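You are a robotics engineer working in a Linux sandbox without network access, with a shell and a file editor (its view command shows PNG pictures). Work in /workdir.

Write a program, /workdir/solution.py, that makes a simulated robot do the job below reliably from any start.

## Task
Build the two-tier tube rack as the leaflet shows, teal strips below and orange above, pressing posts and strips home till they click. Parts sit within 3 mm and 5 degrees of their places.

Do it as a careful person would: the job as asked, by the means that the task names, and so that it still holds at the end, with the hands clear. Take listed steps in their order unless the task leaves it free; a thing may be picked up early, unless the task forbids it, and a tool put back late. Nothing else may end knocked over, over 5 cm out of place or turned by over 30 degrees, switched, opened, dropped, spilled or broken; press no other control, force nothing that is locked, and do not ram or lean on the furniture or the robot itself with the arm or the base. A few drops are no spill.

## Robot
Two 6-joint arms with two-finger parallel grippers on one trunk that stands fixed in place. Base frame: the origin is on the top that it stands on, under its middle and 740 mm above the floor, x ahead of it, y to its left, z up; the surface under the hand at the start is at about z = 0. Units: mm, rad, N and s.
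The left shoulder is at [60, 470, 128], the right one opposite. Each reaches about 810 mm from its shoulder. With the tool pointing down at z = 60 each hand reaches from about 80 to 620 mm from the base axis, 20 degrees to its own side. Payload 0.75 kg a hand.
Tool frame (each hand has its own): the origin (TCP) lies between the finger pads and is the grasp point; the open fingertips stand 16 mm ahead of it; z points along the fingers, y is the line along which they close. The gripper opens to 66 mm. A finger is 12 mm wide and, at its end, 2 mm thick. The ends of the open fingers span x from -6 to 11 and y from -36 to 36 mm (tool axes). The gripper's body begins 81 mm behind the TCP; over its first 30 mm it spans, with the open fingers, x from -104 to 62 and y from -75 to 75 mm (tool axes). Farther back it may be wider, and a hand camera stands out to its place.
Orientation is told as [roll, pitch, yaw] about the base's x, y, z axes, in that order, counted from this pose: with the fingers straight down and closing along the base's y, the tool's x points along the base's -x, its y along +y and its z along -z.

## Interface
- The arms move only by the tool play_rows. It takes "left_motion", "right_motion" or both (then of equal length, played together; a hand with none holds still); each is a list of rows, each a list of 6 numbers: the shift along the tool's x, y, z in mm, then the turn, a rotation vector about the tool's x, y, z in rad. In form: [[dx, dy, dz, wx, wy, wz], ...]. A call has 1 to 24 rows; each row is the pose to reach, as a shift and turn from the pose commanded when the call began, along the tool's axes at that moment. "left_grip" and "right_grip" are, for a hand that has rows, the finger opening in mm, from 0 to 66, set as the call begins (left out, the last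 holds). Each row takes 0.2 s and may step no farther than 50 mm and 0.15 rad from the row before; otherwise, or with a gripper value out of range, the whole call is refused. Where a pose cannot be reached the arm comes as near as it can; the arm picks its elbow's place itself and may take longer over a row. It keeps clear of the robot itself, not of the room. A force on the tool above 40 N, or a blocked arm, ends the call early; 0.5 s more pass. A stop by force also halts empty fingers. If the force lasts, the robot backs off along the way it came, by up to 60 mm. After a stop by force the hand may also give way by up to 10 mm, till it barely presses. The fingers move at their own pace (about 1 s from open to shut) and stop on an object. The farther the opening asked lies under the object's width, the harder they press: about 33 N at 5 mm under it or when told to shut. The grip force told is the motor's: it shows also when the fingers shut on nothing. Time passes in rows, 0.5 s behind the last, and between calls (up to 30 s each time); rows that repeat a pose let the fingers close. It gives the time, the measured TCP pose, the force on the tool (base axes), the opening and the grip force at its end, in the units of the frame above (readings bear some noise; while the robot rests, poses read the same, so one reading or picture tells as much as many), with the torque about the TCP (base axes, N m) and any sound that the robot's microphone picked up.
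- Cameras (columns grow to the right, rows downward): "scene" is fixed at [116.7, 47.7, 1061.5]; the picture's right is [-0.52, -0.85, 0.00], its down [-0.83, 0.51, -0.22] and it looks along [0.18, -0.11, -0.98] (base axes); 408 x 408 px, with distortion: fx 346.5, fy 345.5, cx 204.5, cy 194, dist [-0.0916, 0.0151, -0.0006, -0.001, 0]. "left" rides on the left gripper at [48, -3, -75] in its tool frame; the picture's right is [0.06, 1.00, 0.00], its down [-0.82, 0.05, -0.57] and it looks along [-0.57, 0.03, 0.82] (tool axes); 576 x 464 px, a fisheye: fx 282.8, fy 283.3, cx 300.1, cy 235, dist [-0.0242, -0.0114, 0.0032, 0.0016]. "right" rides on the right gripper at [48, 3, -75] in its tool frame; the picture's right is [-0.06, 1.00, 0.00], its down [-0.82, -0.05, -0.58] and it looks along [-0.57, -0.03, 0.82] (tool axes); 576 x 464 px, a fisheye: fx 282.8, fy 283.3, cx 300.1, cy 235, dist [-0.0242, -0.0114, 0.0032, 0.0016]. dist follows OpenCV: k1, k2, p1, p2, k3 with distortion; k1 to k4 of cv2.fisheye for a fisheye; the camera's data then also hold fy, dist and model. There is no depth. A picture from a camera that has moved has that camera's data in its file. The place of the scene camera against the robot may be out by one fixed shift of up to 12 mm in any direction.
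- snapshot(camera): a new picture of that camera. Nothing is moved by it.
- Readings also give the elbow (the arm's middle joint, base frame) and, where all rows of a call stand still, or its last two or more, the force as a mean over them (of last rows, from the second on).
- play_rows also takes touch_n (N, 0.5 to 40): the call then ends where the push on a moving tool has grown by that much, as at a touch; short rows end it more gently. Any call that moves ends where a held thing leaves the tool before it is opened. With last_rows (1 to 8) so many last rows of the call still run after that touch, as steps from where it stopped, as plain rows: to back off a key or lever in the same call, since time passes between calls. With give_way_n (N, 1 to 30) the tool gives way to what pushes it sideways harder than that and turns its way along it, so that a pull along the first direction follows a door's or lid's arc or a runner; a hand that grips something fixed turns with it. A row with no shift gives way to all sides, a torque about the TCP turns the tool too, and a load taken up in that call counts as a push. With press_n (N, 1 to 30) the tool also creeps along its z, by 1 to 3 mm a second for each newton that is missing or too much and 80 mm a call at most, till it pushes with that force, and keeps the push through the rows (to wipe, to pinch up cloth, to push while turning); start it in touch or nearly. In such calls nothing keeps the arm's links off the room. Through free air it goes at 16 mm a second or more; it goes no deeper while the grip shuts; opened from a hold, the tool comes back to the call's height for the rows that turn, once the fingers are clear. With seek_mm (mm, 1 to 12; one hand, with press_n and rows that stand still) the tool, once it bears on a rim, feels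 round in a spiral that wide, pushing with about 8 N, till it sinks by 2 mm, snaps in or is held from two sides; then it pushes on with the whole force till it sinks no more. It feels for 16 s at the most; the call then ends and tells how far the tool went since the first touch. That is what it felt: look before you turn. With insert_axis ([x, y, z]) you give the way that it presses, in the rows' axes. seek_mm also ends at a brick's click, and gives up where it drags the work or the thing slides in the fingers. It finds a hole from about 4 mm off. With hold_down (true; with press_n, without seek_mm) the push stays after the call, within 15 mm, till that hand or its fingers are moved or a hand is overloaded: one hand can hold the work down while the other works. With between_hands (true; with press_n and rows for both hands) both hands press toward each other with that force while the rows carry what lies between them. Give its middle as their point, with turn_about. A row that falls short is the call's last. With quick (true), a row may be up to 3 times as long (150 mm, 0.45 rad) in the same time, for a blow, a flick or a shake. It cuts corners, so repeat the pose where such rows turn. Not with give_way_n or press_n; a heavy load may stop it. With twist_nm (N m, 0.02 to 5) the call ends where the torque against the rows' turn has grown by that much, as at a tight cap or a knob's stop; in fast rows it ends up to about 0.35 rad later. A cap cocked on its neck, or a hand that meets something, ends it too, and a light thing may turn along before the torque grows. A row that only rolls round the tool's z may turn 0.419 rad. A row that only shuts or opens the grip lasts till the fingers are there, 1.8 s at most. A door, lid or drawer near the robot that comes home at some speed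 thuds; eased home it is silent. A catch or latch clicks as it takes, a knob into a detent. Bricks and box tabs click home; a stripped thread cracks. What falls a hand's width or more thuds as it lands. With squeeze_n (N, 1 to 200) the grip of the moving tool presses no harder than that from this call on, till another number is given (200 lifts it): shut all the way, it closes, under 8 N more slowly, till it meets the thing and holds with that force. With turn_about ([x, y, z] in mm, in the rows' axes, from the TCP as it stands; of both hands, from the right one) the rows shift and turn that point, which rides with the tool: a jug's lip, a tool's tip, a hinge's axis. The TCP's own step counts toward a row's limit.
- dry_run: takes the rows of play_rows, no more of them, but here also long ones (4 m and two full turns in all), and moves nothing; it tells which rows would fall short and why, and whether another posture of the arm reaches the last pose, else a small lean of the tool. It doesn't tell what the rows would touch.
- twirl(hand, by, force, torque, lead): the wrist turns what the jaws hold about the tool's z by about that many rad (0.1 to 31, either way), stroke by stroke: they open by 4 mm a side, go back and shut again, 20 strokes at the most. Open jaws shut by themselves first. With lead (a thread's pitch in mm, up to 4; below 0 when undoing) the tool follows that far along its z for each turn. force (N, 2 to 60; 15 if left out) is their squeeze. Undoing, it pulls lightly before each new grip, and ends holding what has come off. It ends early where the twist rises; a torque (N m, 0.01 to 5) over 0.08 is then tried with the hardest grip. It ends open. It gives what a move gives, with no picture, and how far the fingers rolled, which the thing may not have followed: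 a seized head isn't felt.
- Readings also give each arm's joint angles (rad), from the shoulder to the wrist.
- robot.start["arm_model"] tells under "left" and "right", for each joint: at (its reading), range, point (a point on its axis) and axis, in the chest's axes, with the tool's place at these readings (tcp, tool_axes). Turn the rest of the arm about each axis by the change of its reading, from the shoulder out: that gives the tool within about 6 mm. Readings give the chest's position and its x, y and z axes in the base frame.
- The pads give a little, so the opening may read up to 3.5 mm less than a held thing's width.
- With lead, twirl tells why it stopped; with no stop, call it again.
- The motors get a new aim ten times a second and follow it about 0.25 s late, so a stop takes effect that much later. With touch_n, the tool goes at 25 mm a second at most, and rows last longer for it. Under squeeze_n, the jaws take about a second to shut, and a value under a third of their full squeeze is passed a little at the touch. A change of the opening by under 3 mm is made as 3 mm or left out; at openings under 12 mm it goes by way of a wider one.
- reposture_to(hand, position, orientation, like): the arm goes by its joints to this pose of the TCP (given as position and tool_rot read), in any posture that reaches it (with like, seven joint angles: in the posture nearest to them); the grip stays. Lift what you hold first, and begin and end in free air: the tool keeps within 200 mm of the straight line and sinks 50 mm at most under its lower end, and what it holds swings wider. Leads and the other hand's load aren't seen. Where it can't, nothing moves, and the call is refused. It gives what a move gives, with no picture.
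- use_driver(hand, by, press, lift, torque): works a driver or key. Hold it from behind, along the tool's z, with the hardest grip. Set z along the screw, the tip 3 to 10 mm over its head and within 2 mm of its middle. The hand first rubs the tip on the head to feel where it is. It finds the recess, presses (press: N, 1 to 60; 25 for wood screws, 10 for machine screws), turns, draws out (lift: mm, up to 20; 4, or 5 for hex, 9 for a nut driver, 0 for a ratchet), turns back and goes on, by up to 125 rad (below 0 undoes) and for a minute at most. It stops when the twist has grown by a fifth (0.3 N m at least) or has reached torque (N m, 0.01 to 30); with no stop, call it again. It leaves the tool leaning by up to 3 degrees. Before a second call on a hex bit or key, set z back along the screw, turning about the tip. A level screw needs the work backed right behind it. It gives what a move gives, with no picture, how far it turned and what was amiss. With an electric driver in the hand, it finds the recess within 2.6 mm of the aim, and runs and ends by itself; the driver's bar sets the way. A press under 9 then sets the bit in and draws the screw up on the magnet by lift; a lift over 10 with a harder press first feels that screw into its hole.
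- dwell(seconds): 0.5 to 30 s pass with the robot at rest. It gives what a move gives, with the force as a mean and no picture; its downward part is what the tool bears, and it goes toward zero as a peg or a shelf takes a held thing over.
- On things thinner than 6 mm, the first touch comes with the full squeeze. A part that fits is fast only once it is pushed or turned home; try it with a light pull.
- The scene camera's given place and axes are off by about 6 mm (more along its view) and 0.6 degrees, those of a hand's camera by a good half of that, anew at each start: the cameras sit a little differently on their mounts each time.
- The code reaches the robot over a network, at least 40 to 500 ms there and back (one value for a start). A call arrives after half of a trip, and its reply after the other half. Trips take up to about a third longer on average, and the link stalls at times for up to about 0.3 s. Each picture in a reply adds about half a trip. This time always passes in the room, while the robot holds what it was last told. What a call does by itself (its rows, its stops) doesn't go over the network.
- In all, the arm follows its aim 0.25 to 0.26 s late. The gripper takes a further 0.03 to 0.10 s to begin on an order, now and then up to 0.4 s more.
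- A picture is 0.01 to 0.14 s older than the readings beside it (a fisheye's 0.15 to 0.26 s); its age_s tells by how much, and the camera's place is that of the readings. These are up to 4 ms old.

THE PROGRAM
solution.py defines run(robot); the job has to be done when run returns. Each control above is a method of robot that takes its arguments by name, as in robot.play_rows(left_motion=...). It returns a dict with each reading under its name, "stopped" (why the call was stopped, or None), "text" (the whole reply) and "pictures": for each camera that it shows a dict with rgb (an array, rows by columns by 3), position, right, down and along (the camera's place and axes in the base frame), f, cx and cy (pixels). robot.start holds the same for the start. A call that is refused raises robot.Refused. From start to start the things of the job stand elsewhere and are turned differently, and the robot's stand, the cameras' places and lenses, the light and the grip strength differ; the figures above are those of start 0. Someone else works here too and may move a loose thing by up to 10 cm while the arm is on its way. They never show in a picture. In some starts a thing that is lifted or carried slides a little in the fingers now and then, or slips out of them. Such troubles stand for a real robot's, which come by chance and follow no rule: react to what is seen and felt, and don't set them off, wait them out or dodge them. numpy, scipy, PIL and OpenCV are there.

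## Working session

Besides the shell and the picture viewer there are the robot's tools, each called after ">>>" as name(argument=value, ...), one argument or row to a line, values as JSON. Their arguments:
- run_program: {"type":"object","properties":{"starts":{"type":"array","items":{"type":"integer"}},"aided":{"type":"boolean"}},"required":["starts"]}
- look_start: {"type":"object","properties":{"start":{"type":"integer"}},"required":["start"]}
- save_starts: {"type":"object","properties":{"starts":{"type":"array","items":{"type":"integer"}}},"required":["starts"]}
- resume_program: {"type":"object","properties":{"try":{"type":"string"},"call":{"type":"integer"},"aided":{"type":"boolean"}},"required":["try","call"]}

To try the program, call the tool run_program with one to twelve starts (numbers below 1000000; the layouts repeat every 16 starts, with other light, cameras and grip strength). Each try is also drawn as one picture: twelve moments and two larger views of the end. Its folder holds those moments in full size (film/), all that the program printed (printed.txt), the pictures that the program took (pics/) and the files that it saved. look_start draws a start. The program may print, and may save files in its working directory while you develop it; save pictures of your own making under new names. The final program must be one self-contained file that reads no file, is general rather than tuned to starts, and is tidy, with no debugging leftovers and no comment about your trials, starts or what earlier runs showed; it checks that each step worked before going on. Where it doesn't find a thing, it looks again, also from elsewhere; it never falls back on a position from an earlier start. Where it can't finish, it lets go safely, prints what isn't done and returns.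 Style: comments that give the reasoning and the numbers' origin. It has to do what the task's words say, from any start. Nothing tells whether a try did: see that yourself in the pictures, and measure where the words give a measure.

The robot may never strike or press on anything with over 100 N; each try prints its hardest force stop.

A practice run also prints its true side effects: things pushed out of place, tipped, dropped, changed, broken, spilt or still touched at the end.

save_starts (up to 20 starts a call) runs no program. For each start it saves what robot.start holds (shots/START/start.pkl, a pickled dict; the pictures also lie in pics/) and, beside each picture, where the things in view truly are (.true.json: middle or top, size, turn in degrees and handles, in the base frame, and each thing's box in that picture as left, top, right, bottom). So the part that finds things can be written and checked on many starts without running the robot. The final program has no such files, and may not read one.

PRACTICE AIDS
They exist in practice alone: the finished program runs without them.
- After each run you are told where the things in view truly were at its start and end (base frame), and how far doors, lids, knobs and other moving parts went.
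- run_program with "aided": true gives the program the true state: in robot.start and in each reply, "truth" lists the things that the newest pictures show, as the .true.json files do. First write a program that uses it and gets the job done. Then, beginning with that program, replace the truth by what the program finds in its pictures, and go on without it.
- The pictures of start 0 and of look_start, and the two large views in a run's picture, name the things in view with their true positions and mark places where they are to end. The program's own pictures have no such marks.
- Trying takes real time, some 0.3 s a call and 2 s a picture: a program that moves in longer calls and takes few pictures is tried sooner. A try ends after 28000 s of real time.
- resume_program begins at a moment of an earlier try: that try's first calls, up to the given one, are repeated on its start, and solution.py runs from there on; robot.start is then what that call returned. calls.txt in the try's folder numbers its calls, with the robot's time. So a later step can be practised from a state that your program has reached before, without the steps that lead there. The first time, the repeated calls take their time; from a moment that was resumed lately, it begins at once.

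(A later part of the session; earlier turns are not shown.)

>>> run_program(
  starts=[80,81,82,84,85,86],
  aided=true,
)

```text
start 80: the program ran to its end; ended at 606 s after 388 calls; force stops 15, the hardest at 51 N; side effects: none; picture: runs/025_start80/film.png
truly, at the start (base frame, mm): white rack base middle [405.0, -16.0, 20.0], turned 175.0 degrees; long bright tube middle [161.0, 139.0, 6.0], turned -90.0 degrees; long bright tube middle [580.0, 317.0, 20.0], turned 147.0 degrees; long bright tube middle [313.0, 252.0, 22.0], turned -89.0 degrees; long bright tube middle [344.0, 252.0, 22.0], turned -89.0 degrees; long bright tube middle [375.0, 253.0, 22.0], turned -89.0 degrees; long bright tube middle [254.0, -261.0, 22.0], turned -92.0 degrees; long bright tube middle [285.0, -262.0, 22.0], turned -92.0 degrees; long bright tube middle [316.0, -263.0, 22.0], turned -92.0 degrees; long bright tube middle [585.0, -353.0, 6.0], turned -84.0 degrees; long bright tube middle [151.0, -215.0, 6.0], turned -97.0 degrees; black side rail middle [431.0, 222.0, 17.0], turned 3.0 degrees; black side rail middle [430.0, -260.0, 17.0], turned 0.0 degrees; short bright post middle [256.0, -415.0, 71.0], turned 91.0 degrees; short bright post middle [302.0, -415.0, 71.0], turned 91.0 degrees; short bright post middle [347.0, -414.0, 71.0], turned 91.0 degrees
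truly, at the end (base frame, mm): white rack base middle [404.0, -14.0, 20.0], turned 176.0 degrees; long bright tube middle [406.0, 13.0, 24.0], turned 176.0 degrees; long bright tube middle [408.0, 41.0, 24.0], turned 176.0 degrees; long bright tube middle [313.0, 252.0, 22.0], turned -89.0 degrees; long bright tube middle [344.0, 252.0, 22.0], turned -89.0 degrees; long bright tube middle [375.0, 253.0, 22.0], turned -89.0 degrees; long bright tube middle [403.0, -15.0, 24.0], turned -4.0 degrees; long bright tube middle [285.0, -262.0, 22.0], turned -92.0 degrees; long bright tube middle [316.0, -263.0, 22.0], turned -92.0 degrees; long bright tube middle [401.0, -43.0, 24.0], turned 176.0 degrees; long bright tube middle [401.0, -70.0, 24.0], turned 176.0 degrees; black side rail middle [431.0, 222.0, 17.0], turned 3.0 degrees; black side rail middle [430.0, -260.0, 17.0], turned 0.0 degrees; short bright post middle [256.0, -415.0, 71.0], turned 91.0 degrees; short bright post middle [302.0, -415.0, 71.0], turned 91.0 degrees; short bright post middle [347.0, -414.0, 71.0], turned 91.0 degrees
Not done: a teal strip could not be put in (stopped in row 14 (right hand): the force on the tool passed its limit at 49 N (the readings are from after the stop); the commanded pose is now the measured one). Not built in: 5 x tube, 4 x post, 1 x teal strip, 2 x orange strip, 2 x rail.

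start 81: the program ran to its end; ended at 1726 s after 1045 calls; force stops 13, the hardest at 49 N; side effects: none; picture: runs/025_start81/film.png
truly, at the start (base frame, mm): white rack base middle [401.0, 17.0, 20.0], turned -92.0 degrees; long bright tube middle [247.0, 319.0, 22.0], turned -90.0 degrees; long bright tube middle [278.0, 319.0, 22.0], turned -90.0 degrees; long bright tube middle [149.0, 206.0, 6.0], turned 113.0 degrees; long bright tube middle [340.0, 319.0, 22.0], turned -90.0 degrees; long bright tube middle [371.0, 319.0, 22.0], turned -90.0 degrees; long bright tube middle [157.0, -16.0, 6.0], turned -40.0 degrees; long bright tube middle [185.0, -384.0, 6.0], turned -84.0 degrees; long bright tube middle [259.0, -240.0, 6.0], turned 94.0 degrees; long bright tube middle [380.0, -278.0, 22.0], turned -85.0 degrees; long bright tube middle [411.0, -275.0, 22.0], turned -85.0 degrees; black side rail middle [430.0, 286.0, 17.0], turned 3.0 degrees; black side rail middle [610.0, -270.0, 17.0], turned -89.0 degrees; short bright post middle [299.0, -493.0, 71.0], turned 115.0 degrees; short bright post middle [340.0, -474.0, 71.0], turned 115.0 degrees; short bright post middle [382.0, -454.0, 71.0], turned 115.0 degrees
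truly, at the end (base frame, mm): white rack base middle [401.0, 16.0, 20.0], turned -93.0 degrees; long bright tube middle [245.0, 319.0, 22.0], turned -90.0 degrees; long bright tube middle [429.0, 14.0, 24.0], turned 87.0 degrees; long bright tube middle [401.0, 16.0, 24.0], turned 87.0 degrees; long bright tube middle [338.0, 320.0, 22.0], turned -90.0 degrees; long bright tube middle [345.0, 19.0, 24.0], turned 87.0 degrees; long bright tube middle [373.0, 17.0, 24.0], turned 87.0 degrees; long bright tube middle [457.0, 13.0, 24.0], turned 87.0 degrees; long bright tube middle [259.0, -240.0, 6.0], turned 94.0 degrees; long bright tube middle [380.0, -278.0, 22.0], turned -85.0 degrees; long bright tube middle [411.0, -275.0, 22.0], turned -85.0 degrees; black side rail middle [430.0, 286.0, 17.0], turned 3.0 degrees; black side rail middle [610.0, -270.0, 17.0], turned -89.0 degrees; short bright post middle [368.0, -444.0, 30.0], turned -169.0 degrees; short bright post middle [310.0, -418.0, 27.0], turned 6.0 degrees; short bright post middle [383.0, -454.0, 71.0], turned 115.0 degrees
Not done: a post could not be put in (stopped in row 7 (right hand): the force on the tool passed its limit at 41 N (the readings are from after the stop); the commanded pose is now the measured one). Not built in: 5 x tube, 4 x post, 2 x orange strip, 2 x rail.

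start 82: the program ran to its end; ended at 1145 s after 759 calls; force stops 21, the hardest at 54 N; side effects: none; picture: runs/025_start82/film.png
truly, at the start (base frame, mm): white rack base middle [420.0, 5.0, 20.0], turned -93.0 degrees; long bright tube middle [229.0, 233.0, 22.0], turned -88.0 degrees; long bright tube middle [166.0, 128.0, 6.0], turned 93.0 degrees; long bright tube middle [318.0, 327.0, 21.0], turned -85.0 degrees; long bright tube middle [257.0, 306.0, 22.0], turned 92.0 degrees; long bright tube middle [513.0, 319.0, 6.0], turned 92.0 degrees; long bright tube middle [61.0, -233.0, 10.0], turned 164.0 degrees; long bright tube middle [193.0, -249.0, 22.0], turned -85.0 degrees; long bright tube middle [217.0, -7.0, 6.0], turned -90.0 degrees; long bright tube middle [255.0, -243.0, 22.0], turned -85.0 degrees; long bright tube middle [531.0, -268.0, 19.0], turned -94.0 degrees; black side rail middle [421.0, 264.0, 17.0], turned 6.0 degrees; black side rail middle [413.0, -251.0, 17.0], turned 10.0 degrees; short bright post middle [327.0, -415.0, 71.0], turned 52.0 degrees; short bright post middle [363.0, -444.0, 71.0], turned 52.0 degrees; short bright post middle [400.0, -472.0, 71.0], turned 52.0 degrees
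truly, at the end (base frame, mm): white rack base middle [417.0, -1.0, 20.0], turned -93.0 degrees; long bright tube middle [228.0, 233.0, 22.0], turned -88.0 degrees; long bright tube middle [390.0, 1.0, 24.0], turned -93.0 degrees; long bright tube middle [474.0, -4.0, 24.0], turned -93.0 degrees; long bright tube middle [256.0, 306.0, 22.0], turned 92.0 degrees; long bright tube middle [418.0, -1.0, 24.0], turned 87.0 degrees; long bright tube middle [361.0, 1.0, 24.0], turned -93.0 degrees; long bright tube middle [193.0, -249.0, 22.0], turned -85.0 degrees; long bright tube middle [217.0, -7.0, 6.0], turned -90.0 degrees; long bright tube middle [255.0, -243.0, 22.0], turned -85.0 degrees; long bright tube middle [446.0, -3.0, 24.0], turned 87.0 degrees; black side rail middle [420.0, 266.0, 17.0], turned 5.0 degrees; black side rail middle [413.0, -253.0, 17.0], turned 11.0 degrees; short bright post middle [384.0, 16.0, 37.0], turned 102.0 degrees; short bright post middle [363.0, -444.0, 71.0], turned 52.0 degrees; short bright post middle [400.0, -472.0, 71.0], turned 52.0 degrees
Not done: a post could not be put in (stopped in row 10 (right hand): the force on the tool passed its limit at 40 N (the readings are from after the stop); the commanded pose is now the measured one). Not built in: 5 x tube, 4 x post, 2 x orange strip, 2 x rail.

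start 84: the program ran to its end; ended at 831 s after 511 calls; force stops 0; side effects: none; picture: runs/025_start84/film.png
truly, at the start (base frame, mm): white rack base middle [373.0, -13.0, 20.0], turned -87.0 degrees; long bright tube middle [126.0, 247.0, 6.0], turned 42.0 degrees; long bright tube middle [256.0, 292.0, 22.0], turned -110.0 degrees; long bright tube middle [285.0, 281.0, 22.0], turned -110.0 degrees; long bright tube middle [315.0, 271.0, 22.0], turned -110.0 degrees; long bright tube middle [526.0, 343.0, 14.0], turned 67.0 degrees; long bright tube middle [81.0, -200.0, 9.0], turned -43.0 degrees; long bright tube middle [166.0, -14.0, 6.0], turned 135.0 degrees; long bright tube middle [325.0, -519.0, 6.0], turned 7.0 degrees; long bright tube middle [262.0, -276.0, 22.0], turned -103.0 degrees; long bright tube middle [478.0, -288.0, 14.0], turned -180.0 degrees; black side rail middle [426.0, 308.0, 17.0], turned 2.0 degrees; black side rail middle [550.0, -463.0, 17.0], turned -146.0 degrees; short bright post middle [307.0, -426.0, 71.0], turned 85.0 degrees; short bright post middle [352.0, -430.0, 71.0], turned 85.0 degrees; short bright post middle [398.0, -434.0, 71.0], turned 85.0 degrees
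truly, at the end (base frame, mm): white rack base middle [373.0, -13.0, 20.0], turned -87.0 degrees; long bright tube middle [318.0, -17.0, 24.0], turned -87.0 degrees; long bright tube middle [256.0, 292.0, 22.0], turned -110.0 degrees; long bright tube middle [286.0, 281.0, 22.0], turned -110.0 degrees; long bright tube middle [315.0, 271.0, 22.0], turned -110.0 degrees; long bright tube middle [346.0, -14.0, 24.0], turned -87.0 degrees; long bright tube middle [374.0, -13.0, 24.0], turned -87.0 degrees; long bright tube middle [429.0, -9.0, 24.0], turned 93.0 degrees; long bright tube middle [325.0, -519.0, 6.0], turned 7.0 degrees; long bright tube middle [262.0, -276.0, 22.0], turned -103.0 degrees; long bright tube middle [402.0, -12.0, 24.0], turned 93.0 degrees; black side rail middle [426.0, 308.0, 17.0], turned 2.0 degrees; black side rail middle [550.0, -463.0, 17.0], turned -146.0 degrees; short bright post middle [307.0, -426.0, 71.0], turned 85.0 degrees; short bright post middle [352.0, -430.0, 71.0], turned 85.0 degrees; short bright post middle [398.0, -434.0, 71.0], turned 85.0 degrees
Not done: a teal strip could not be put in (the fingers did not close on the part). Not built in: 5 x tube, 4 x post, 1 x teal strip, 2 x orange strip, 2 x rail.

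start 85: the program ran to its end; ended at 1376 s after 836 calls; force stops 9, the hardest at 47 N; side effects: none; picture: runs/025_start85/film.png
truly, at the start (base frame, mm): white rack base middle [366.0, 17.0, 20.0], turned -89.0 degrees; long bright tube middle [211.0, 281.0, 6.0], turned 93.0 degrees; long bright tube middle [288.0, 276.0, 22.0], turned -94.0 degrees; long bright tube middle [319.0, 274.0, 22.0], turned -94.0 degrees; long bright tube middle [173.0, 287.0, 6.0], turned -94.0 degrees; long bright tube middle [523.0, 333.0, 18.0], turned 93.0 degrees; long bright tube middle [491.0, -295.0, 6.0], turned 85.0 degrees; long bright tube middle [284.0, -245.0, 22.0], turned -87.0 degrees; long bright tube middle [152.0, -101.0, 6.0], turned -116.0 degrees; long bright tube middle [221.0, -360.0, 6.0], turned -94.0 degrees; long bright tube middle [377.0, -240.0, 22.0], turned -87.0 degrees; black side rail middle [439.0, 262.0, 17.0], turned -3.0 degrees; black side rail middle [436.0, -263.0, 17.0], turned -2.0 degrees; short bright post middle [287.0, -413.0, 71.0], turned 79.0 degrees; short bright post middle [332.0, -422.0, 71.0], turned 79.0 degrees; short bright post middle [377.0, -431.0, 71.0], turned 79.0 degrees
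truly, at the end (base frame, mm): white rack base middle [364.0, 17.0, 20.0], turned -90.0 degrees; long bright tube middle [211.0, 281.0, 6.0], turned 93.0 degrees; long bright tube middle [288.0, 276.0, 22.0], turned -94.0 degrees; long bright tube middle [319.0, 274.0, 22.0], turned -94.0 degrees; long bright tube middle [364.0, 18.0, 24.0], turned -90.0 degrees; long bright tube middle [392.0, 16.0, 24.0], turned 90.0 degrees; long bright tube middle [337.0, 18.0, 24.0], turned 90.0 degrees; long bright tube middle [284.0, -245.0, 22.0], turned -87.0 degrees; long bright tube middle [309.0, 16.0, 24.0], turned 90.0 degrees; long bright tube middle [420.0, 19.0, 24.0], turned 90.0 degrees; long bright tube middle [377.0, -240.0, 22.0], turned -87.0 degrees; black side rail middle [555.0, -400.0, 11.0], turned -36.0 degrees; black side rail middle [365.0, -88.0, 135.0], turned 90.0 degrees; short bright post middle [451.0, 123.0, 71.0], turned -174.0 degrees; short bright post middle [277.0, 122.0, 71.0], turned 48.0 degrees; short bright post middle [278.0, -88.0, 71.0], turned -42.0 degrees
Not done: a rail could not be put in (stopped in row 11 (right hand): the force on the tool passed its limit at 44 N (the readings are from after the stop); the commanded pose is now the measured one). Not built in: 5 x tube, 2 x orange strip, 1 x rail.

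start 86: the program ran to its end; ended at 1401 s after 729 calls; force stops 0; side effects: none; picture: runs/025_start86/film.png
truly, at the start (base frame, mm): white rack base middle [390.0, -97.0, 20.0], turned -95.0 degrees; long bright tube middle [248.0, 170.0, 22.0], turned -90.0 degrees; long bright tube middle [194.0, 189.0, 6.0], turned 103.0 degrees; long bright tube middle [310.0, 170.0, 22.0], turned -90.0 degrees; long bright tube middle [341.0, 170.0, 22.0], turned -90.0 degrees; long bright tube middle [516.0, 258.0, 6.0], turned 92.0 degrees; long bright tube middle [153.0, -97.0, 6.0], turned 123.0 degrees; long bright tube middle [470.0, -566.0, 11.0], turned -97.0 degrees; long bright tube middle [263.0, -358.0, 22.0], turned -86.0 degrees; long bright tube middle [111.0, -294.0, 6.0], turned 37.0 degrees; long bright tube middle [519.0, -476.0, 6.0], turned 87.0 degrees; black side rail middle [428.0, 210.0, 17.0], turned -2.0 degrees; black side rail middle [395.0, -386.0, 17.0], turned 8.0 degrees; short bright post middle [219.0, -540.0, 71.0], turned 91.0 degrees; short bright post middle [265.0, -539.0, 71.0], turned 91.0 degrees; short bright post middle [311.0, -538.0, 71.0], turned 91.0 degrees
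truly, at the end (base frame, mm): white rack base middle [390.0, -97.0, 20.0], turned -95.0 degrees; long bright tube middle [248.0, 170.0, 22.0], turned -90.0 degrees; long bright tube middle [334.0, -93.0, 24.0], turned -95.0 degrees; long bright tube middle [310.0, 170.0, 22.0], turned -90.0 degrees; long bright tube middle [341.0, 170.0, 22.0], turned -90.0 degrees; long bright tube middle [516.0, 258.0, 6.0], turned 92.0 degrees; long bright tube middle [362.0, -93.0, 24.0], turned -95.0 degrees; long bright tube middle [418.0, -98.0, 24.0], turned -95.0 degrees; long bright tube middle [390.0, -96.0, 24.0], turned -95.0 degrees; long bright tube middle [205.0, -166.0, 6.0], turned -42.0 degrees; long bright tube middle [446.0, -101.0, 24.0], turned 85.0 degrees; black side rail middle [428.0, 210.0, 17.0], turned -2.0 degrees; black side rail middle [391.0, -396.0, 17.0], turned 13.0 degrees; short bright post middle [219.0, -540.0, 71.0], turned 91.0 degrees; short bright post middle [265.0, -539.0, 71.0], turned 91.0 degrees; short bright post middle [456.0, -353.0, 65.0], turned 110.0 degrees
Not done: a post could not be put in (the part has slipped out of the fingers). Not built in: 5 x tube, 3 x post, 2 x orange strip, 2 x rail.
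```

```bash
cd /workdir; wc -l src/*.py; cat dev/sum.sh; ls runs | tail -20
```

```text
   120 src/a_vis.py
   300 src/b_fit.py
   174 src/c_shapes.py
   350 src/d_arm.py
   385 src/e_find.py
   325 src/f_plan.py
   336 src/g_world.py
   626 src/h_job.py
  2616 total
# dev/sum.sh RUNNUMBER : setbacks of each try
for d in /workdir/runs/$1_start*; do echo "== ${d##*_start} $(tail -1 $d/printed.txt | cut -c1-120)"; grep -E "DROP|newcomer|carrying|gripped|SETBACK|#STOP|FAILED|CRASH|relay True|clearing|SLID|end cpu" $d/debug.txt | grep -v "SETBACK stopped" | sed 's/load SLID.*/SLID/' | cut -c1-100 | awk '{k=$2" "$3" "$4" "$5" "$6" "$7" "$8; if(k==p){n++; next} if(n)print "   (+"n")"; n=0; p=k; print}' | head -${2:-14}; done
022_start60
022_start67
022_start68
022_start73
023_start51
023_start56
023_start68
023_start73
024_start80
024_start81
024_start82
024_start83
024_start84
024_start85
025_start80
025_start81
025_start82
025_start84
025_start85
025_start86
```

```bash
cd /workdir; bash dev/sum.sh 025 22 2>&1 | cut -c1-220 | head -150
```

```text
== 80 Not done: a teal strip could not be put in (stopped in row 14 (right hand): the force on the tool passed its limit at 49
243 DROP teal strip [ 375. -499.   23.] rack [  -0. -488.   23.]
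245 SETBACK the part has slipped out of the fingers
250   newcomer 0.5 0.02 [ 257.6 -715.7    4. ] [ 181.1 -610.4    4. ]
254 SETBACK a teal strip is no longer where it was
276     carrying 20.0
286     gripped 13.0 [-16.5   5.4  38.5] [-7.8  7.5 30.8]
287   #STOP stopped in row 5 (left hand): the held thing left the tool; the commanded pose is now th
293   newcomer 0.6 -0.0 [ 247.9 -709.9    4. ] [ 174.1 -602.7    4. ]
297 SETBACK a teal strip is no longer where it was
302   newcomer 0.66 0.11 [ 221.4 -660.1   77. ] [ 168.6 -585.     4. ]
302     carrying 31.6
303   #STOP stopped in row 15 (right hand): the force on the tool passed its limit at 51 N (the read
308     carrying 31.6
309   #STOP stopped in row 15 (right hand): the force on the tool passed its limit at 47 N (the read
314     carrying 31.6
315   #STOP stopped in row 14 (right hand): the force on the tool passed its limit at 51 N (the read
320     carrying 31.6
321   #STOP stopped in row 14 (right hand): the force on the tool passed its limit at 51 N (the read
326     carrying 31.6
327   #STOP stopped in row 14 (right hand): the force on the tool passed its limit at 49 N (the read
332     carrying 31.6
333   #STOP stopped in row 14 (right hand): the force on the tool passed its limit at 50 N (the read
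== 81 Not done: a post could not be put in (stopped in row 7 (right hand): the force on the tool passed its limit at 41 N (the
85     SLID
   (+2)
278 DROP teal strip [420. 108. 142.] rack [ 99. -17. 142.]
280 SETBACK the part has slipped out of the fingers
285   newcomer 0.95 1.99 [455.1  57.    4. ] [425.2 172.9  38. ]
285     carrying 3.9
290     gripped 6.9 [38.5  3.  -2.2] [ 2.5 -4.2  3.3]
302   newcomer 0.92 1.67 [ 164.4 -100.6    7. ] [249.2  -1.2   4. ]
339 DROP teal strip [251. -19.  82.] rack [-37. 146.  82.]
341 SETBACK the part has slipped out of the fingers
346   newcomer 0.76 1.54 [345.2 -58.6   4. ] [220.7 -19.4  10. ]
346     carrying 0.9
354     gripped 18.9 [13.  -0.2 -2. ] [ 2.1 -4.6 -1.1]
367   newcomer 0.97 0.71 [111.2 137.    4. ] [203.4 229.1   4. ]
386 DROP teal strip [155. 184.  45.] rack [157. 256.  45.]
388 SETBACK the part has slipped out of the fingers
415 DROP teal strip [158. 181.  23.] rack [154. 253.  23.]
417 SETBACK the part has slipped out of the fingers
448 DROP teal strip [256.  86. 110.] rack [ 65. 149. 110.]
450 SETBACK the part has slipped out of the fingers
455   newcomer 0.93 2.0 [290.7  28.4   4. ] [234.6 146.    4. ]
472 DROP teal strip [258.  87.  63.] rack [ 67. 147.  63.]
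== 82 Not done: a post could not be put in (stopped in row 10 (right hand): the force on the tool passed its limit at 40 N (th
62     SLID
   (+2)
249 DROP teal strip [376. -15. 176.] rack [-18.  35. 176.]
251 SETBACK the part has slipped out of the fingers
256   newcomer 0.9 1.99 [320.7 -16.9  30. ] [448.5 -16.9  30. ]
256     carrying 1.6
262     gripped 18.8 [-12.3  -2.   -0.5] [ 3.3 -7.9  3.9]
277   newcomer 0.95 1.06 [506.4 348.7   4. ] [598.4 440.7   4. ]
286 DROP teal strip [441. 163. 103.] rack [163. -21. 103.]
288 SETBACK the part has slipped out of the fingers
293   newcomer 0.9 1.62 [372.5 129.3  21. ] [502.9 161.8   7. ]
355   relay True 4.4 left [165.  40.   0.]
363   relay True 4.7 left [165. -40.   0.]
376 SETBACK the fingers did not close on the part
381   newcomer 0.4 -0.0 [312.1 509.8   4. ] [435.9 550.    4. ]
381   relay True 30.2 left [165. -40.   0.]
385 SETBACK a teal strip is no longer where it was
390   newcomer 0.44 0.09 [313.  457.1 111. ] [432.4 531.9  73. ]
390     carrying 28.5
397     gripped 0.0 [1.3 0.6 0.3] [ 0.6 -0.1 -1.7]
398 SETBACK the part has slipped out of the fingers
422   relay True 5.8 left [165.   0.   0.]
== 84 Not done: a teal strip could not be put in (the fingers did not close on the part). Not built in: 5 x tube, 4 x post, 1 
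150 DROP tube [151. 201.  84.] rack [226. 214.  84.]
152 SETBACK the part has slipped out of the fingers
157   newcomer 0.77 0.63 [ 82.7 170.5   4. ] [250.6 250.7  33. ]
234 DROP teal strip [498. 240.  42.] rack [ 252. -134.   42.]
236 SETBACK the part has slipped out of the fingers
300 DROP teal strip [401.  44.  78.] rack [ 60. -29.  78.]
302 SETBACK the part has slipped out of the fingers
307   newcomer 0.82 1.99 [363.2  -8.4  28. ] [441.9  89.1  33. ]
307     carrying 1.7
315     gripped 18.8 [ 0.3 -0.2  2.8] [-3.8  7.9  0.5]
326   newcomer 0.96 0.18 [ 68.1 116.5   4. ] [198.3 116.5   4. ]
343 DROP teal strip [307.  58. 164.] rack [ 78.  64. 164.]
345 SETBACK the part has slipped out of the fingers
350   newcomer 0.87 1.95 [267.2  -8.2   4. ] [220.5 113.3   4. ]
368 SETBACK the fingers did not close on the part
   (+3)
453   newcomer 0.81 1.31 [239.    3.5  11. ] [180.9 120.5   7. ]
471 SETBACK the fingers did not close on the part
476   newcomer 0.38 0.9 [261.4  45.9   4. ] [199.4 155.3  19. ]
510 SETBACK the fingers did not close on the part
510 FAILED a teal strip could not be put in (the fingers did not close on the part)
511 end cpu 76 MB 264
== 85 Not done: a rail could not be put in (stopped in row 11 (right hand): the force on the tool passed its limit at 44 N (th
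285 DROP teal strip [380. -51. 168.] rack [ 65.  17. 168.]
287 SETBACK the part has slipped out of the fingers
292   newcomer 0.9 1.99 [322.1 -52.5  30. ] [450.  -52.5  30. ]
292     carrying 3.1
299     gripped 19.0 [-12.9  -1.7   1.6] [-2.5 -3.5  2.3]
312   newcomer 0.98 0.56 [ 186.6 -251.     4. ] [  94.5 -158.9    4. ]
413 DROP post [267. 104. 142.] rack [-92. -92. 142.]
415 SETBACK the part has slipped out of the fingers
420   newcomer 0.93 1.26 [189.5   5.6   4. ] [265.8  94.9   4. ]
420     carrying 5.3
427     gripped 0.0 [ 2.6 -2.6 -0.8] [ 1.3 -1.5  3.8]
428 SETBACK the part has slipped out of the fingers
433   newcomer 0.95 0.85 [138.9  43.5   4. ] [222.  126.5   4. ]
658 DROP rail [302.  94. 316.] rack [-80. -58. 316.]
660 SETBACK the part has slipped out of the fingers
665   newcomer 0.66 1.8 [238.   67.9  27. ] [412.7  69.5  20. ]
665     carrying 8.9
676     gripped 19.0 [-47.4   5.3   0.5] [1.  4.8 2.7]
695   newcomer 0.75 1.12 [ 512.  -463.5    4. ] [ 611.5 -323.7   21. ]
695   relay True 3.0 right [130.  80.   0.]
703   relay True 3.0 right [165.   0.   0.]
707 SETBACK a rail lies the other way round
== 86 Not done: a post could not be put in (the part has slipped out of the fingers). Not built in: 5 x tube, 3 x post, 2 x or
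153 DROP tube [ 204. -162.  161.] rack [-84. 182. 161.]
155 SETBACK the part has slipped out of the fingers
160   newcomer 0.39 0.79 [ 284.1 -230.     4. ] [135.8 -96.5   4. ]
255   relay True 8.0 right [ 480. -320.    0.]
287 DROP teal strip [ 442. -213.   95.] rack [-114.  -58.   95.]
289 SETBACK the part has slipped out of the fingers
294   newcomer 0.75 1.43 [ 439.  -310.3   12. ] [ 335.4 -250.5    4. ]
314     carrying 2.4
318     gripped 13.1 [-25.7   0.2  -1.5] [ 0.6 -0.9  4. ]
330   newcomer 0.9 0.02 [ 182.6 -224.1    4. ] [  97.8 -124.8    4. ]
359 DROP teal strip [ 127. -180.   48.] rack [-106.  256.   48.]
361 SETBACK the part has slipped out of the fingers
389 DROP teal strip [ 379. -201.   86.] rack [-107.    3.   86.]
391 SETBACK the part has slipped out of the fingers
396   newcomer 0.96 1.88 [ 433.2 -240.2   16. ] [ 308.7 -238.3   11. ]
504 DROP post [ 456. -355.  170.] rack [-255.  -85.  170.]
506 SETBACK the part has slipped out of the fingers
512   newcomer 0.41 0.2 [ 342.  -222.7  178. ] [ 284.6 -151.9  178. ]
512     carrying 5.0
517     gripped 0.0 [ 0.8  0.6 -0.6] [-1.  -2.5  1.9]
518 SETBACK the part has slipped out of the fingers
530 SETBACK a post is no longer where it was
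```

```bash
cd /workdir; cat src/h_job.py | head -330
```

```text
# ---------------------------------------------------------------- the job

# How far above its seat a part first meets its pins, socket or posts; the points of it that must find them; and
# the pitch at which to search for them, about as much as their tapers catch.
ENTRY = {"post": 20.0, "rail": POST_FOOT + POST_LENGTH - UPPER_FOOT, "teal strip": 9.0, "orange strip": 9.0}
KEY = {"post": POST_LENGTH / 2, "rail": POST_Y, "teal strip": PIN_Y, "orange strip": PIN_Y}
SEARCH_PITCH = {"post": 2.0, "rail": 1.4, "teal strip": 1.0, "orange strip": 1.0}
SPIRAL = np.array([np.sqrt(max(i - 1, 0)) * 0.65 * pointing(2.4 * i, np.pi / 2) for i in range(12)])
TIGHTEST = 24.0     # the cost of a pose at which the hand would be some 50 mm deep in something


def hold_doubt(hold, shifts, turns):
    """The covariance of a held part's pose, from shifts and from turns about the pads: each one sigma, in tool axes."""
    lever = hold[:3, 3] - [3.3, 0, 10]
    steps = [np.r_[shift, 0, 0, 0] for shift in shifts] + [np.r_[np.cross(turn, lever), turn] for turn in turns]
    steps = np.array(steps) @ np.kron(np.eye(2), hold[:3, :3])
    return steps.T @ steps


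class Job(World):

    # ------------------------------------------------------------ choosing

    def choose(self, kind, seats):
        """The next move. All seats are shared out among the parts first, so that none is left with a bad match."""
        if kind == "post" and (plan := self.clearing()):
            return plan
        rack, relief, things = self.calibration.rack, self.relief(), self.stock(kind)
        ends = [holds(self.arms, kind, rack @ seat, relief, seated=True) for seat in seats]
        starts = [holds(self.arms, kind, thing.place, self.relief(thing)) for thing in things]
        plans = [[Plan(thing, start, end, seat) for end, seat in zip(ends, seats)] for thing, start in zip(things, starts)]
        costs = np.array([[min(plan.cost, 40) - 5 * self.in_the_way(plan.thing) for plan in row] for row in plans])
        pairs = list(zip(*linear_sum_assignment(costs)))
        if kind == "post":      # the far ones first: the hand leans over the near sockets to reach them
            i, j = max(pairs, key=lambda p: np.linalg.norm((rack @ seats[p[1]])[:3, 3] - plans[p[0]][p[1]].arm.shoulder))
        else:
            i, j = min(pairs, key=lambda p: costs[p])
        plan = plans[i][j]
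        say(kind, costs.min(1), plan.arm.side, plan.thing.place[:3, 3], "cost", round(plan.cost, 1), "seat", plan.seat[:3, 3], "grasp", *plan.grasp[:3, 2:].T)
        if plan.cost > 9:
            plan = min([plan] + self.relays(plan.thing, starts[i], ends[j]), key=lambda plan: plan.cost)
            say("  relay", plan.seat is None, round(plan.cost, 1), plan.arm.side, plan.target[:3, 3])
        if not np.isfinite(plan.cost):
            raise Failed(f"a {kind} is out of reach")
        return plan

    def clearing(self):
        """A move for a part that lies so close to the rack that the hand would have no room once the rack is tall."""
        for kind, seats in STEPS[3:]:
            ends = holds(self.arms, kind, self.calibration.rack @ seats[0], self.relief(), seated=True)
            for thing in self.stock(kind):
                now, later = (holds(self.arms, kind, thing.place, self.relief(thing, finished)) for finished in (False, True))
                limit = min(Plan(thing, later, ends).cost, 40)
                if limit > Plan(thing, now, ends).cost + 6:
                    plans = [plan for plan in self.relays(thing, now, ends) if plan.cost < limit]
                    say("  clearing", kind, thing.place[:3, 3], round(limit, 1), [round(plan.cost) for plan in plans][:3])
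                    if plans:
                        return min(plans, key=lambda plan: plan.cost)

    def in_the_way(self, thing):
        """Whether it lies on something else, or on the rack."""
        return self.on_rack(thing) or (thing.kind == "tube" and thing.place[2, 3] > 9 and not self.cradled(thing))

    def free_spots(self, thing):
        """Places on the bare table where this part could lie with 20 mm to spare."""
        spots = np.array([pose((x, y, TUBE_RADIUS * (thing.kind in RODS)), rot_z(turn)) for x, y, turn in grid_of(
            np.arange(130, 560, 35), np.arange(-440, 441, 40), np.radians([0, 45, 90, 135]))])
        footprint = grid_of(np.linspace(-0.5, 0.5, 17) * thing.length, [-12, 12], [0])
        return spots[self.relief(thing).depths(apply(spots, footprint) * [1, 1, 0])[2] == 0]

    def relays(self, thing, starts, ends):
        """Moves to a free spot of the table, from where another grasp or the other arm can take it to its seat."""
        relief, plans = self.relief(thing, finished=True), []
        for place in self.rng.permutation(self.free_spots(thing))[:60 * (thing.kind != "post")]:
            between = holds(self.arms, thing.kind, place, relief)
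            plans.append(Plan(thing, starts, between))
            plans[-1].cost += Plan(Thing(thing.kind, place), between, ends).cost + 3
        return plans

    # ------------------------------------------------------------ taking

    def lose(self, thing, reason):
        self.loose.remove(thing)
        self.lost, thing.source = thing, thing.place
        raise Setback(reason)

    def refit(self, thing, shot, afresh=False):
        """Fits a loose part against the camera as the readings place it, so that the arm's errors cancel."""
        kind, place, share = thing.kind, upright(thing.kind, thing.place), 0
        if thing.standing:      # its ring tells little about its height, which the block fixes
            cov = spread(1.2, 5, 5, 0, 0, 0) if afresh else spread(1.2, 1.5, 1.5, 0, 0, 0)
        elif afresh:
            cov = spread(8, 8, 10, 0, 0.08, 0.04) if kind in RODS else spread(4, 4, 5, 0.02, 0.05, 0.03)
        else:                   # between two postures, the readings' errors differ by about a millimetre
            cov = thing.cov + spread(1.1, 1.1, 0.8, 0.005, 0.005, 0.005)
        places = [place]
        if not thing.standing and not self.on_rack(thing):      # the rack is no ground to trace a part against
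            traced, share = trace_bar(shot, kind, place, 90 * afresh, 2 + 10 * afresh)
            if afresh and share > 0.4 and kind != "rail":       # a rail is too tall to be traced on one plane
                places.append(traced)
        if kind in RODS and not thing.standing:
            fits = [fit_rod(shot, place, cov, thing.length, 25 if afresh else 14, 10 if afresh else 7) for place in places]
            place, cov, share, ends = max(fits, key=lambda fit: fit[3])
            place[2, 3] = max(place[2, 3], TUBE_RADIUS - 3)       # on the table, but for the readings' errors
            thing.ends = ends + thing.ends * (not afresh)
            there = share > (0.25 if self.on_rack(thing) else 0.45)
        else:
            # A rail's pockets face the other way if that explains clearly more edges.
            trials = [Thing(kind, places[-1] @ pose(rotation=rot_z(turn)), cov) for turn in FACINGS[kind]]
            for trial in trials:
                trial.cov = align(shot, shot.camera, np.zeros((6, 6)), [trial] + self.scenery(thing), shot.mask, 3)[1][6:12, 6:12]
            trial = trials[-1] if trials[-1].evidence > 1.1 * trials[0].evidence else trials[0]
            cov = trial.cov
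            place, there = trial.place, share > 0.35 or trial.seen > 11 and trial.support > (0.33 if thing.standing else 0.45)
            say("      edges", trial.seen, *[round(t.support, 2) for t in trials])
        say("    refit", round(share, 2), place[:3, 3] - thing.place[:3, 3], place[:3, 3], np.degrees(place[2, :2]))
        if not there:
            self.lose(thing, f"a {kind} is no longer where it was")
        thing.place, thing.cov = place, cov

    def measure(self, arm, thing, near):
        """Looks at a part from afar; once more if it has moved, for then the picture may not show all of it.

        A tube may lie aslant on other things, which only shows from two sides.
        """
        for _ in range(3):
            before = thing.place[:3, 3].copy()
            if thing.standing:
                self.refit(thing, self.look(arm, before + np.outer([45, 65], Z), near, 140), True)
            elif thing.kind in RODS:
                across = upright(thing.kind, thing.place)[:3, 1]
                for k in (1, -1):
                    self.refit(thing, self.look(arm, thing.line(5), near, 190, 30 * (0.3 * k * across - Z)), k > 0)
            else:
                self.refit(thing, self.look(arm, thing.line(5), near, 200), True)
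            if np.linalg.norm(thing.place[:3, 3] - before) < 20:
                break
        if thing.kind == "post" and not thing.standing:     # its slant has to be known well, as it is on the bare table
            thing.perched = thing.line()[:, 2].max() > 13
            if thing.perched:
                raise Setback("a post lies on something")
            thing.place = pose(thing.place[:3, 3], rot_z(np.arctan2(thing.place[1, 0], thing.place[0, 0])))
            thing.cov[4] = thing.cov[:, 4] = 0

    def turn_up(self, plan):
        """A fallen strip or rail may rest on another side, which its outline from two sides tells. Then it is turned
        over its lower edge, or first carried off as it lies to where there is room for that."""
        arm, thing, areas = plan.arm, plan.thing, 0
        for k in (1, -1):
            shot = self.look(arm, thing.line(5), arm.joints(plan.source @ plan.grasp), 200, 30 * (0.3 * k * thing.place[:3, 1] - Z))
            found = match_outlines(shot, thing.kind, thing.place)
            areas = areas + np.array([area for area, _ in found])
            thing.place = found[areas.argmax()][1]
        roll, _, corners = resting_ways(thing.kind, thing.place)[areas.argmax()]
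        say("    rests", round(np.degrees(roll)), areas.astype(int), thing.place[:3, 3])
        if areas.max() < 1000:
            self.lose(thing, f"a {thing.kind} is no longer where it was")
        thing.fallen = roll != 0
        if not thing.fallen:
            return
        tipping, relief = Tipping(thing.kind, np.sign(roll), corners), self.relief(thing)
        cost, tools = tipping.best(arm, thing.place, relief)
        say("    tipping", round(cost, 1))
        if cost > 6 and self.carry_off(thing, shifted(thing.place, 4 * Z), 2 * corners[:, 1].max() + 14, min(cost, TIGHTEST),
                                       lambda arm, spot: tipping.best(arm, spot, relief)[0]):
            return
        if cost > TIGHTEST:
            raise Setback(f"there is no room to turn a {thing.kind} upright")
        self.tip_over(arm, thing, tipping, tools)

    def reach_down(self, arm, tools, opening):
        over = shifted(tools[0], 22 * Z)
        self.travel(arm, arm.joints(over), hold=2, grip=opening)
        arm.settle(over, FINGERTIPS, [2, 2, 4], 3)
        for tool in tools:
            arm.line(tool, pace=8, hold=1, free=False)
            arm.settle(tool, FINGERTIPS, [2, 2, 1.5], 3, BEARING)

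    def tip_over(self, arm, thing, tipping, tools):
        self.reach_down(arm, tools[:1 + tipping.pinched], tipping.opening)
        if tipping.pinched:
            arm.grip(0, 4)
        say("    pinched", arm.opening, apply(inverse(thing.place), apply(arm.true_pose(), FINGERTIPS[0])))
        arm.follow(arm.joints(tools[1:]), hold=1, free=False)
        say("    tipped", apply(inverse(thing.place), apply(arm.true_pose(), FINGERTIPS[0])), arm.force)
        arm.grip(tipping.opening, 2)
        self.lift(arm)
        thing.place = thing.place @ pose(tipping.landing)

    def carry_off(self, thing, line, opening, limit, drawback):
        """Grips a part as it lies, with the fingertips down to the x axis of `line`, and lays it on the bare table.

        False if there is no way that costs less than the limit, with the drawback of the spot for that arm counted in.
        """
        relief, (grasps, dislike) = self.relief(thing), grasps_across(thing.length)
        spots = self.rng.permutation(self.free_spots(thing))[:60]
        spots = shifted(np.r_[spots, spots @ pose(rotation=rot_z(np.pi))], -TUBE_RADIUS * Z * (thing.kind in RODS))
        options = []
        for arm in self.arms:
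            first = pose_costs(arm, line @ grasps, opening, relief, LIFT) + dislike
            for spot in spots if first.min() < limit else []:
                costs = first + pose_costs(arm, shifted(spot, 6 * Z) @ grasps, opening, relief, LIFT) + drawback(arm, spot)
                options.append((costs.min(), arm, grasps[costs.argmin()], spot))
        cost, arm, grasp, spot = min(options, key=lambda option: option[0], default=(np.inf,) * 4)
        say("    carrying", round(cost, 1))
        if cost >= limit:
            return False
        if self.on_rack(thing):
            self.sight_rack(self.look(arm, thing.line(5), arm.joints(line @ grasp), 200))
        self.call_up(arm)
        self.reach_down(arm, [line @ grasp], opening)
        arm.grip(0, 5)
        say("    gripped", arm.opening, apply(inverse(line), apply(arm.true_pose(), FINGERTIPS[0])), arm.force)
        self.loose.remove(thing)
        arm.load = Thing(thing.kind, inverse(arm.true_pose()) @ line, held=True)
        arm.load.source = thing.place
        self.lift(arm)
        self.travel(arm, arm.joints(shifted(spot, 28 * Z) @ inverse(arm.load.place)), hold=1)
        arm.sink(spot[:3, 3], 30)
        self.lost, self.lost.source = Thing(thing.kind, spot), thing.place
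        self.release(arm)
        return True

    def take_down(self, thing):
        """A part that has fallen on the rack or on other things is laid on the table first."""
        ends = holds(self.arms, thing.kind, self.calibration.rack @ dict(STEPS)[thing.kind][0], self.relief(thing), seated=True)
        relief = self.relief(thing, finished=True)

        def drawback(arm, spot):
            place = shifted(spot, TUBE_RADIUS * Z * (thing.kind in RODS))
            return min(Plan(thing, holds([arm], thing.kind, place, relief), ends).cost, 12)

        opening = 27 if thing.kind in RODS else 44
        if not self.carry_off(thing, shifted(upright("tube", thing.place), -3.5 * Z), opening, TIGHTEST + 12, drawback):
            raise Failed(f"a {thing.kind} has fallen where the hands cannot get at it")

    def take(self, plan):
        """Measures the part from afar and from close by, and grips it. Gives the plan as it was carried out."""
        arm, thing, kind = plan.arm, plan.thing, plan.thing.kind
        self.measure(arm, thing, arm.joints(plan.source @ plan.grasp))
        relief = self.relief(thing)
        plan = Plan(thing, holds([arm], kind, thing.place, relief), plan.ends, plan.seat)
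        if plan.cost > TIGHTEST:
            raise Setback(f"the hand has no room to take a {kind}")
        thing.misses = thing.misses + 3 * (GRASPS[kind].poses[:, :3, 2] @ plan.grasp[:3, 2] > 0.99)
        turn = inverse(upright(kind, thing.place)) @ plan.source
        above = shifted(plan.source @ plan.grasp, 28 * Z)
        # Wide open, the fingers hide the least; but they may not have the room.
        roomy = relief.depths(apply(above, hand_points(66)))[1] == 0
        self.travel(arm, arm.joints(above), hold=2, grip=66 if roomy else min(plan.opening + 12, 66))
        self.refit(thing, arm.snapshot())
        if kind in RODS and not thing.standing and thing.ends < 3:      # of five: the close look shows only one
            self.lose(thing, f"the ends of a {kind} do not show")
        if (upright(kind, thing.place) @ turn)[:3, 0] @ plan.source[:3, 0] < 0:
            raise Setback("a rail lies the other way round")

        plan.source = upright(kind, thing.place) @ turn
        tool, strip = plan.source @ plan.grasp, "strip" in kind
        over = shifted(tool, (10 if strip else 18) * Z)
        arm.line(over, grip=plan.opening, hold=3)
        arm.settle(over, FINGERTIPS, [1.1, 1.1, 4] if strip else [2, 2, 5], 4)
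        arm.line(shifted(tool, -2.0 * strip * Z), pace=8, hold=1, free=not strip)
        arm.settle(shifted(tool, -0.8 * strip * Z), FINGERTIPS, [2.2, 2.2, 1.8 if strip else 1.0], 3, BEARING)
        miss = apply(arm.true_pose(), FINGERTIPS[0]) - apply(tool, FINGERTIPS[0])
        say("    at grasp", miss, arm.force, arm.opening)
        if np.abs(miss / [3.2, 3.2, 7 if kind == "rail" else 3.2]).max() > 1:      # a rail is tall enough to be held higher
            self.lose(thing, "the fingers did not get down beside the part")
        if arm.force[2] > BEARING:      # pressed on the table, the fingers would scrape as they close
            arm.send([arm.poised(arm.q)] * 2)
        for _ in range(2):      # the gripper may be late
            arm.grip(0, 3)
            say("    closed", arm.opening, arm.reply[arm.side + "_grip_force"], apply(arm.true_pose(), FINGERTIPS[0]) - apply(tool, FINGERTIPS[0]))
            if abs(arm.opening + 0.7 - plan.width) < 2:       # the pads give about 0.7 mm
                break
        else:
            arm.grip(min(plan.opening + 8, 66))
            self.lose(thing, "the fingers did not close on the part")

        # Closing centres the part between the fingers and turns it into their plane.
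        hold = inverse(arm.true_pose()) @ plan.source
        hold = pose(hold[:3, 3] * [1, 0, 1], rot_vec(np.cross(hold[:3, :3] @ plan.grasp[:3, 1], Y)) @ hold[:3, :3])
        along = hold[:3, 0]
        self.loose.remove(thing)
        doubt = hold_doubt(hold, np.diag([1.4, 0.3, 1.3]), [0.02 * along, 0.015 * Y, 0.006 * np.cross(along, Y)])
        arm.load = Thing(kind, hold, doubt, held=True)
        arm.load.misses, arm.load.source = thing.misses, plan.source
        return plan

    def lift(self, arm, by=LIFT):
        arm.follow([raised(arm, arm.q, h) for h in np.linspace(0, by, int(by / 15) + 2)[1:]])

    def release(self, arm):
        arm.load = None
        arm.grip(min(arm.opening + 11.5, 66), 2)
        self.lift(arm)

    def put_aside(self, arm):
        """A post goes back into the block; any other part to the nearest free spot that suits the way it is held."""
        load, place = arm.load, arm.load.source
        spots = self.free_spots(load)
        if len(spots) and not (load.kind == "post" and abs(place[2, 0]) > 0.8):
            spots = np.r_[spots, spots @ pose(rotation=rot_z(np.pi))]
            tools = spots @ inverse(load.place)
            costs = pose_costs(arm, tools, arm.opening + 11.5, self.relief(), LIFT) + np.abs(arm.joints(tools) - arm.q).sum(1)
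            place = spots[costs.argmin()] if np.isfinite(costs.min()) else place
        self.set_down(arm, place)

    def set_down(self, arm, place):
        """Puts the held part at a place off the rack."""
        load = arm.load
        self.travel(arm, arm.joints(shifted(place @ inverse(load.place), 32 * Z)), hold=1)
        self.sight_load(arm, arm.snapshot())
        tool = place @ inverse(load.place)
        arm.settle(shifted(tool, 28 * Z), load.line(), [1.2, 1.2, 4], 4)
        arm.line(shifted(tool, 4 * Z), pace=8, free=False)
        arm.sink(place[:3, 3], 9)
        self.loose.append(Thing(load.kind, upright(load.kind, arm.true_pose() @ load.place)))
        self.loose[-1].misses = load.misses
        self.release(arm)

    # ------------------------------------------------------------ placing

    def sight_load(self, arm, shot):
        """Fits the held part. It may have slid, mostly downward, and turned between the pads; so a wide search
        is made as well, and counts if it explains clearly more edges."""
        load, down = arm.load, -arm.true_pose()[2, :3] * [1, 0, 1]
        creep = hold_doubt(load.place, [0.2 * X, 0.2 * Z], [0.003 * Y])
        slide = hold_doubt(load.place, [5 * down, 4 * X, 2 * Z], [0.06 * Y])
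```

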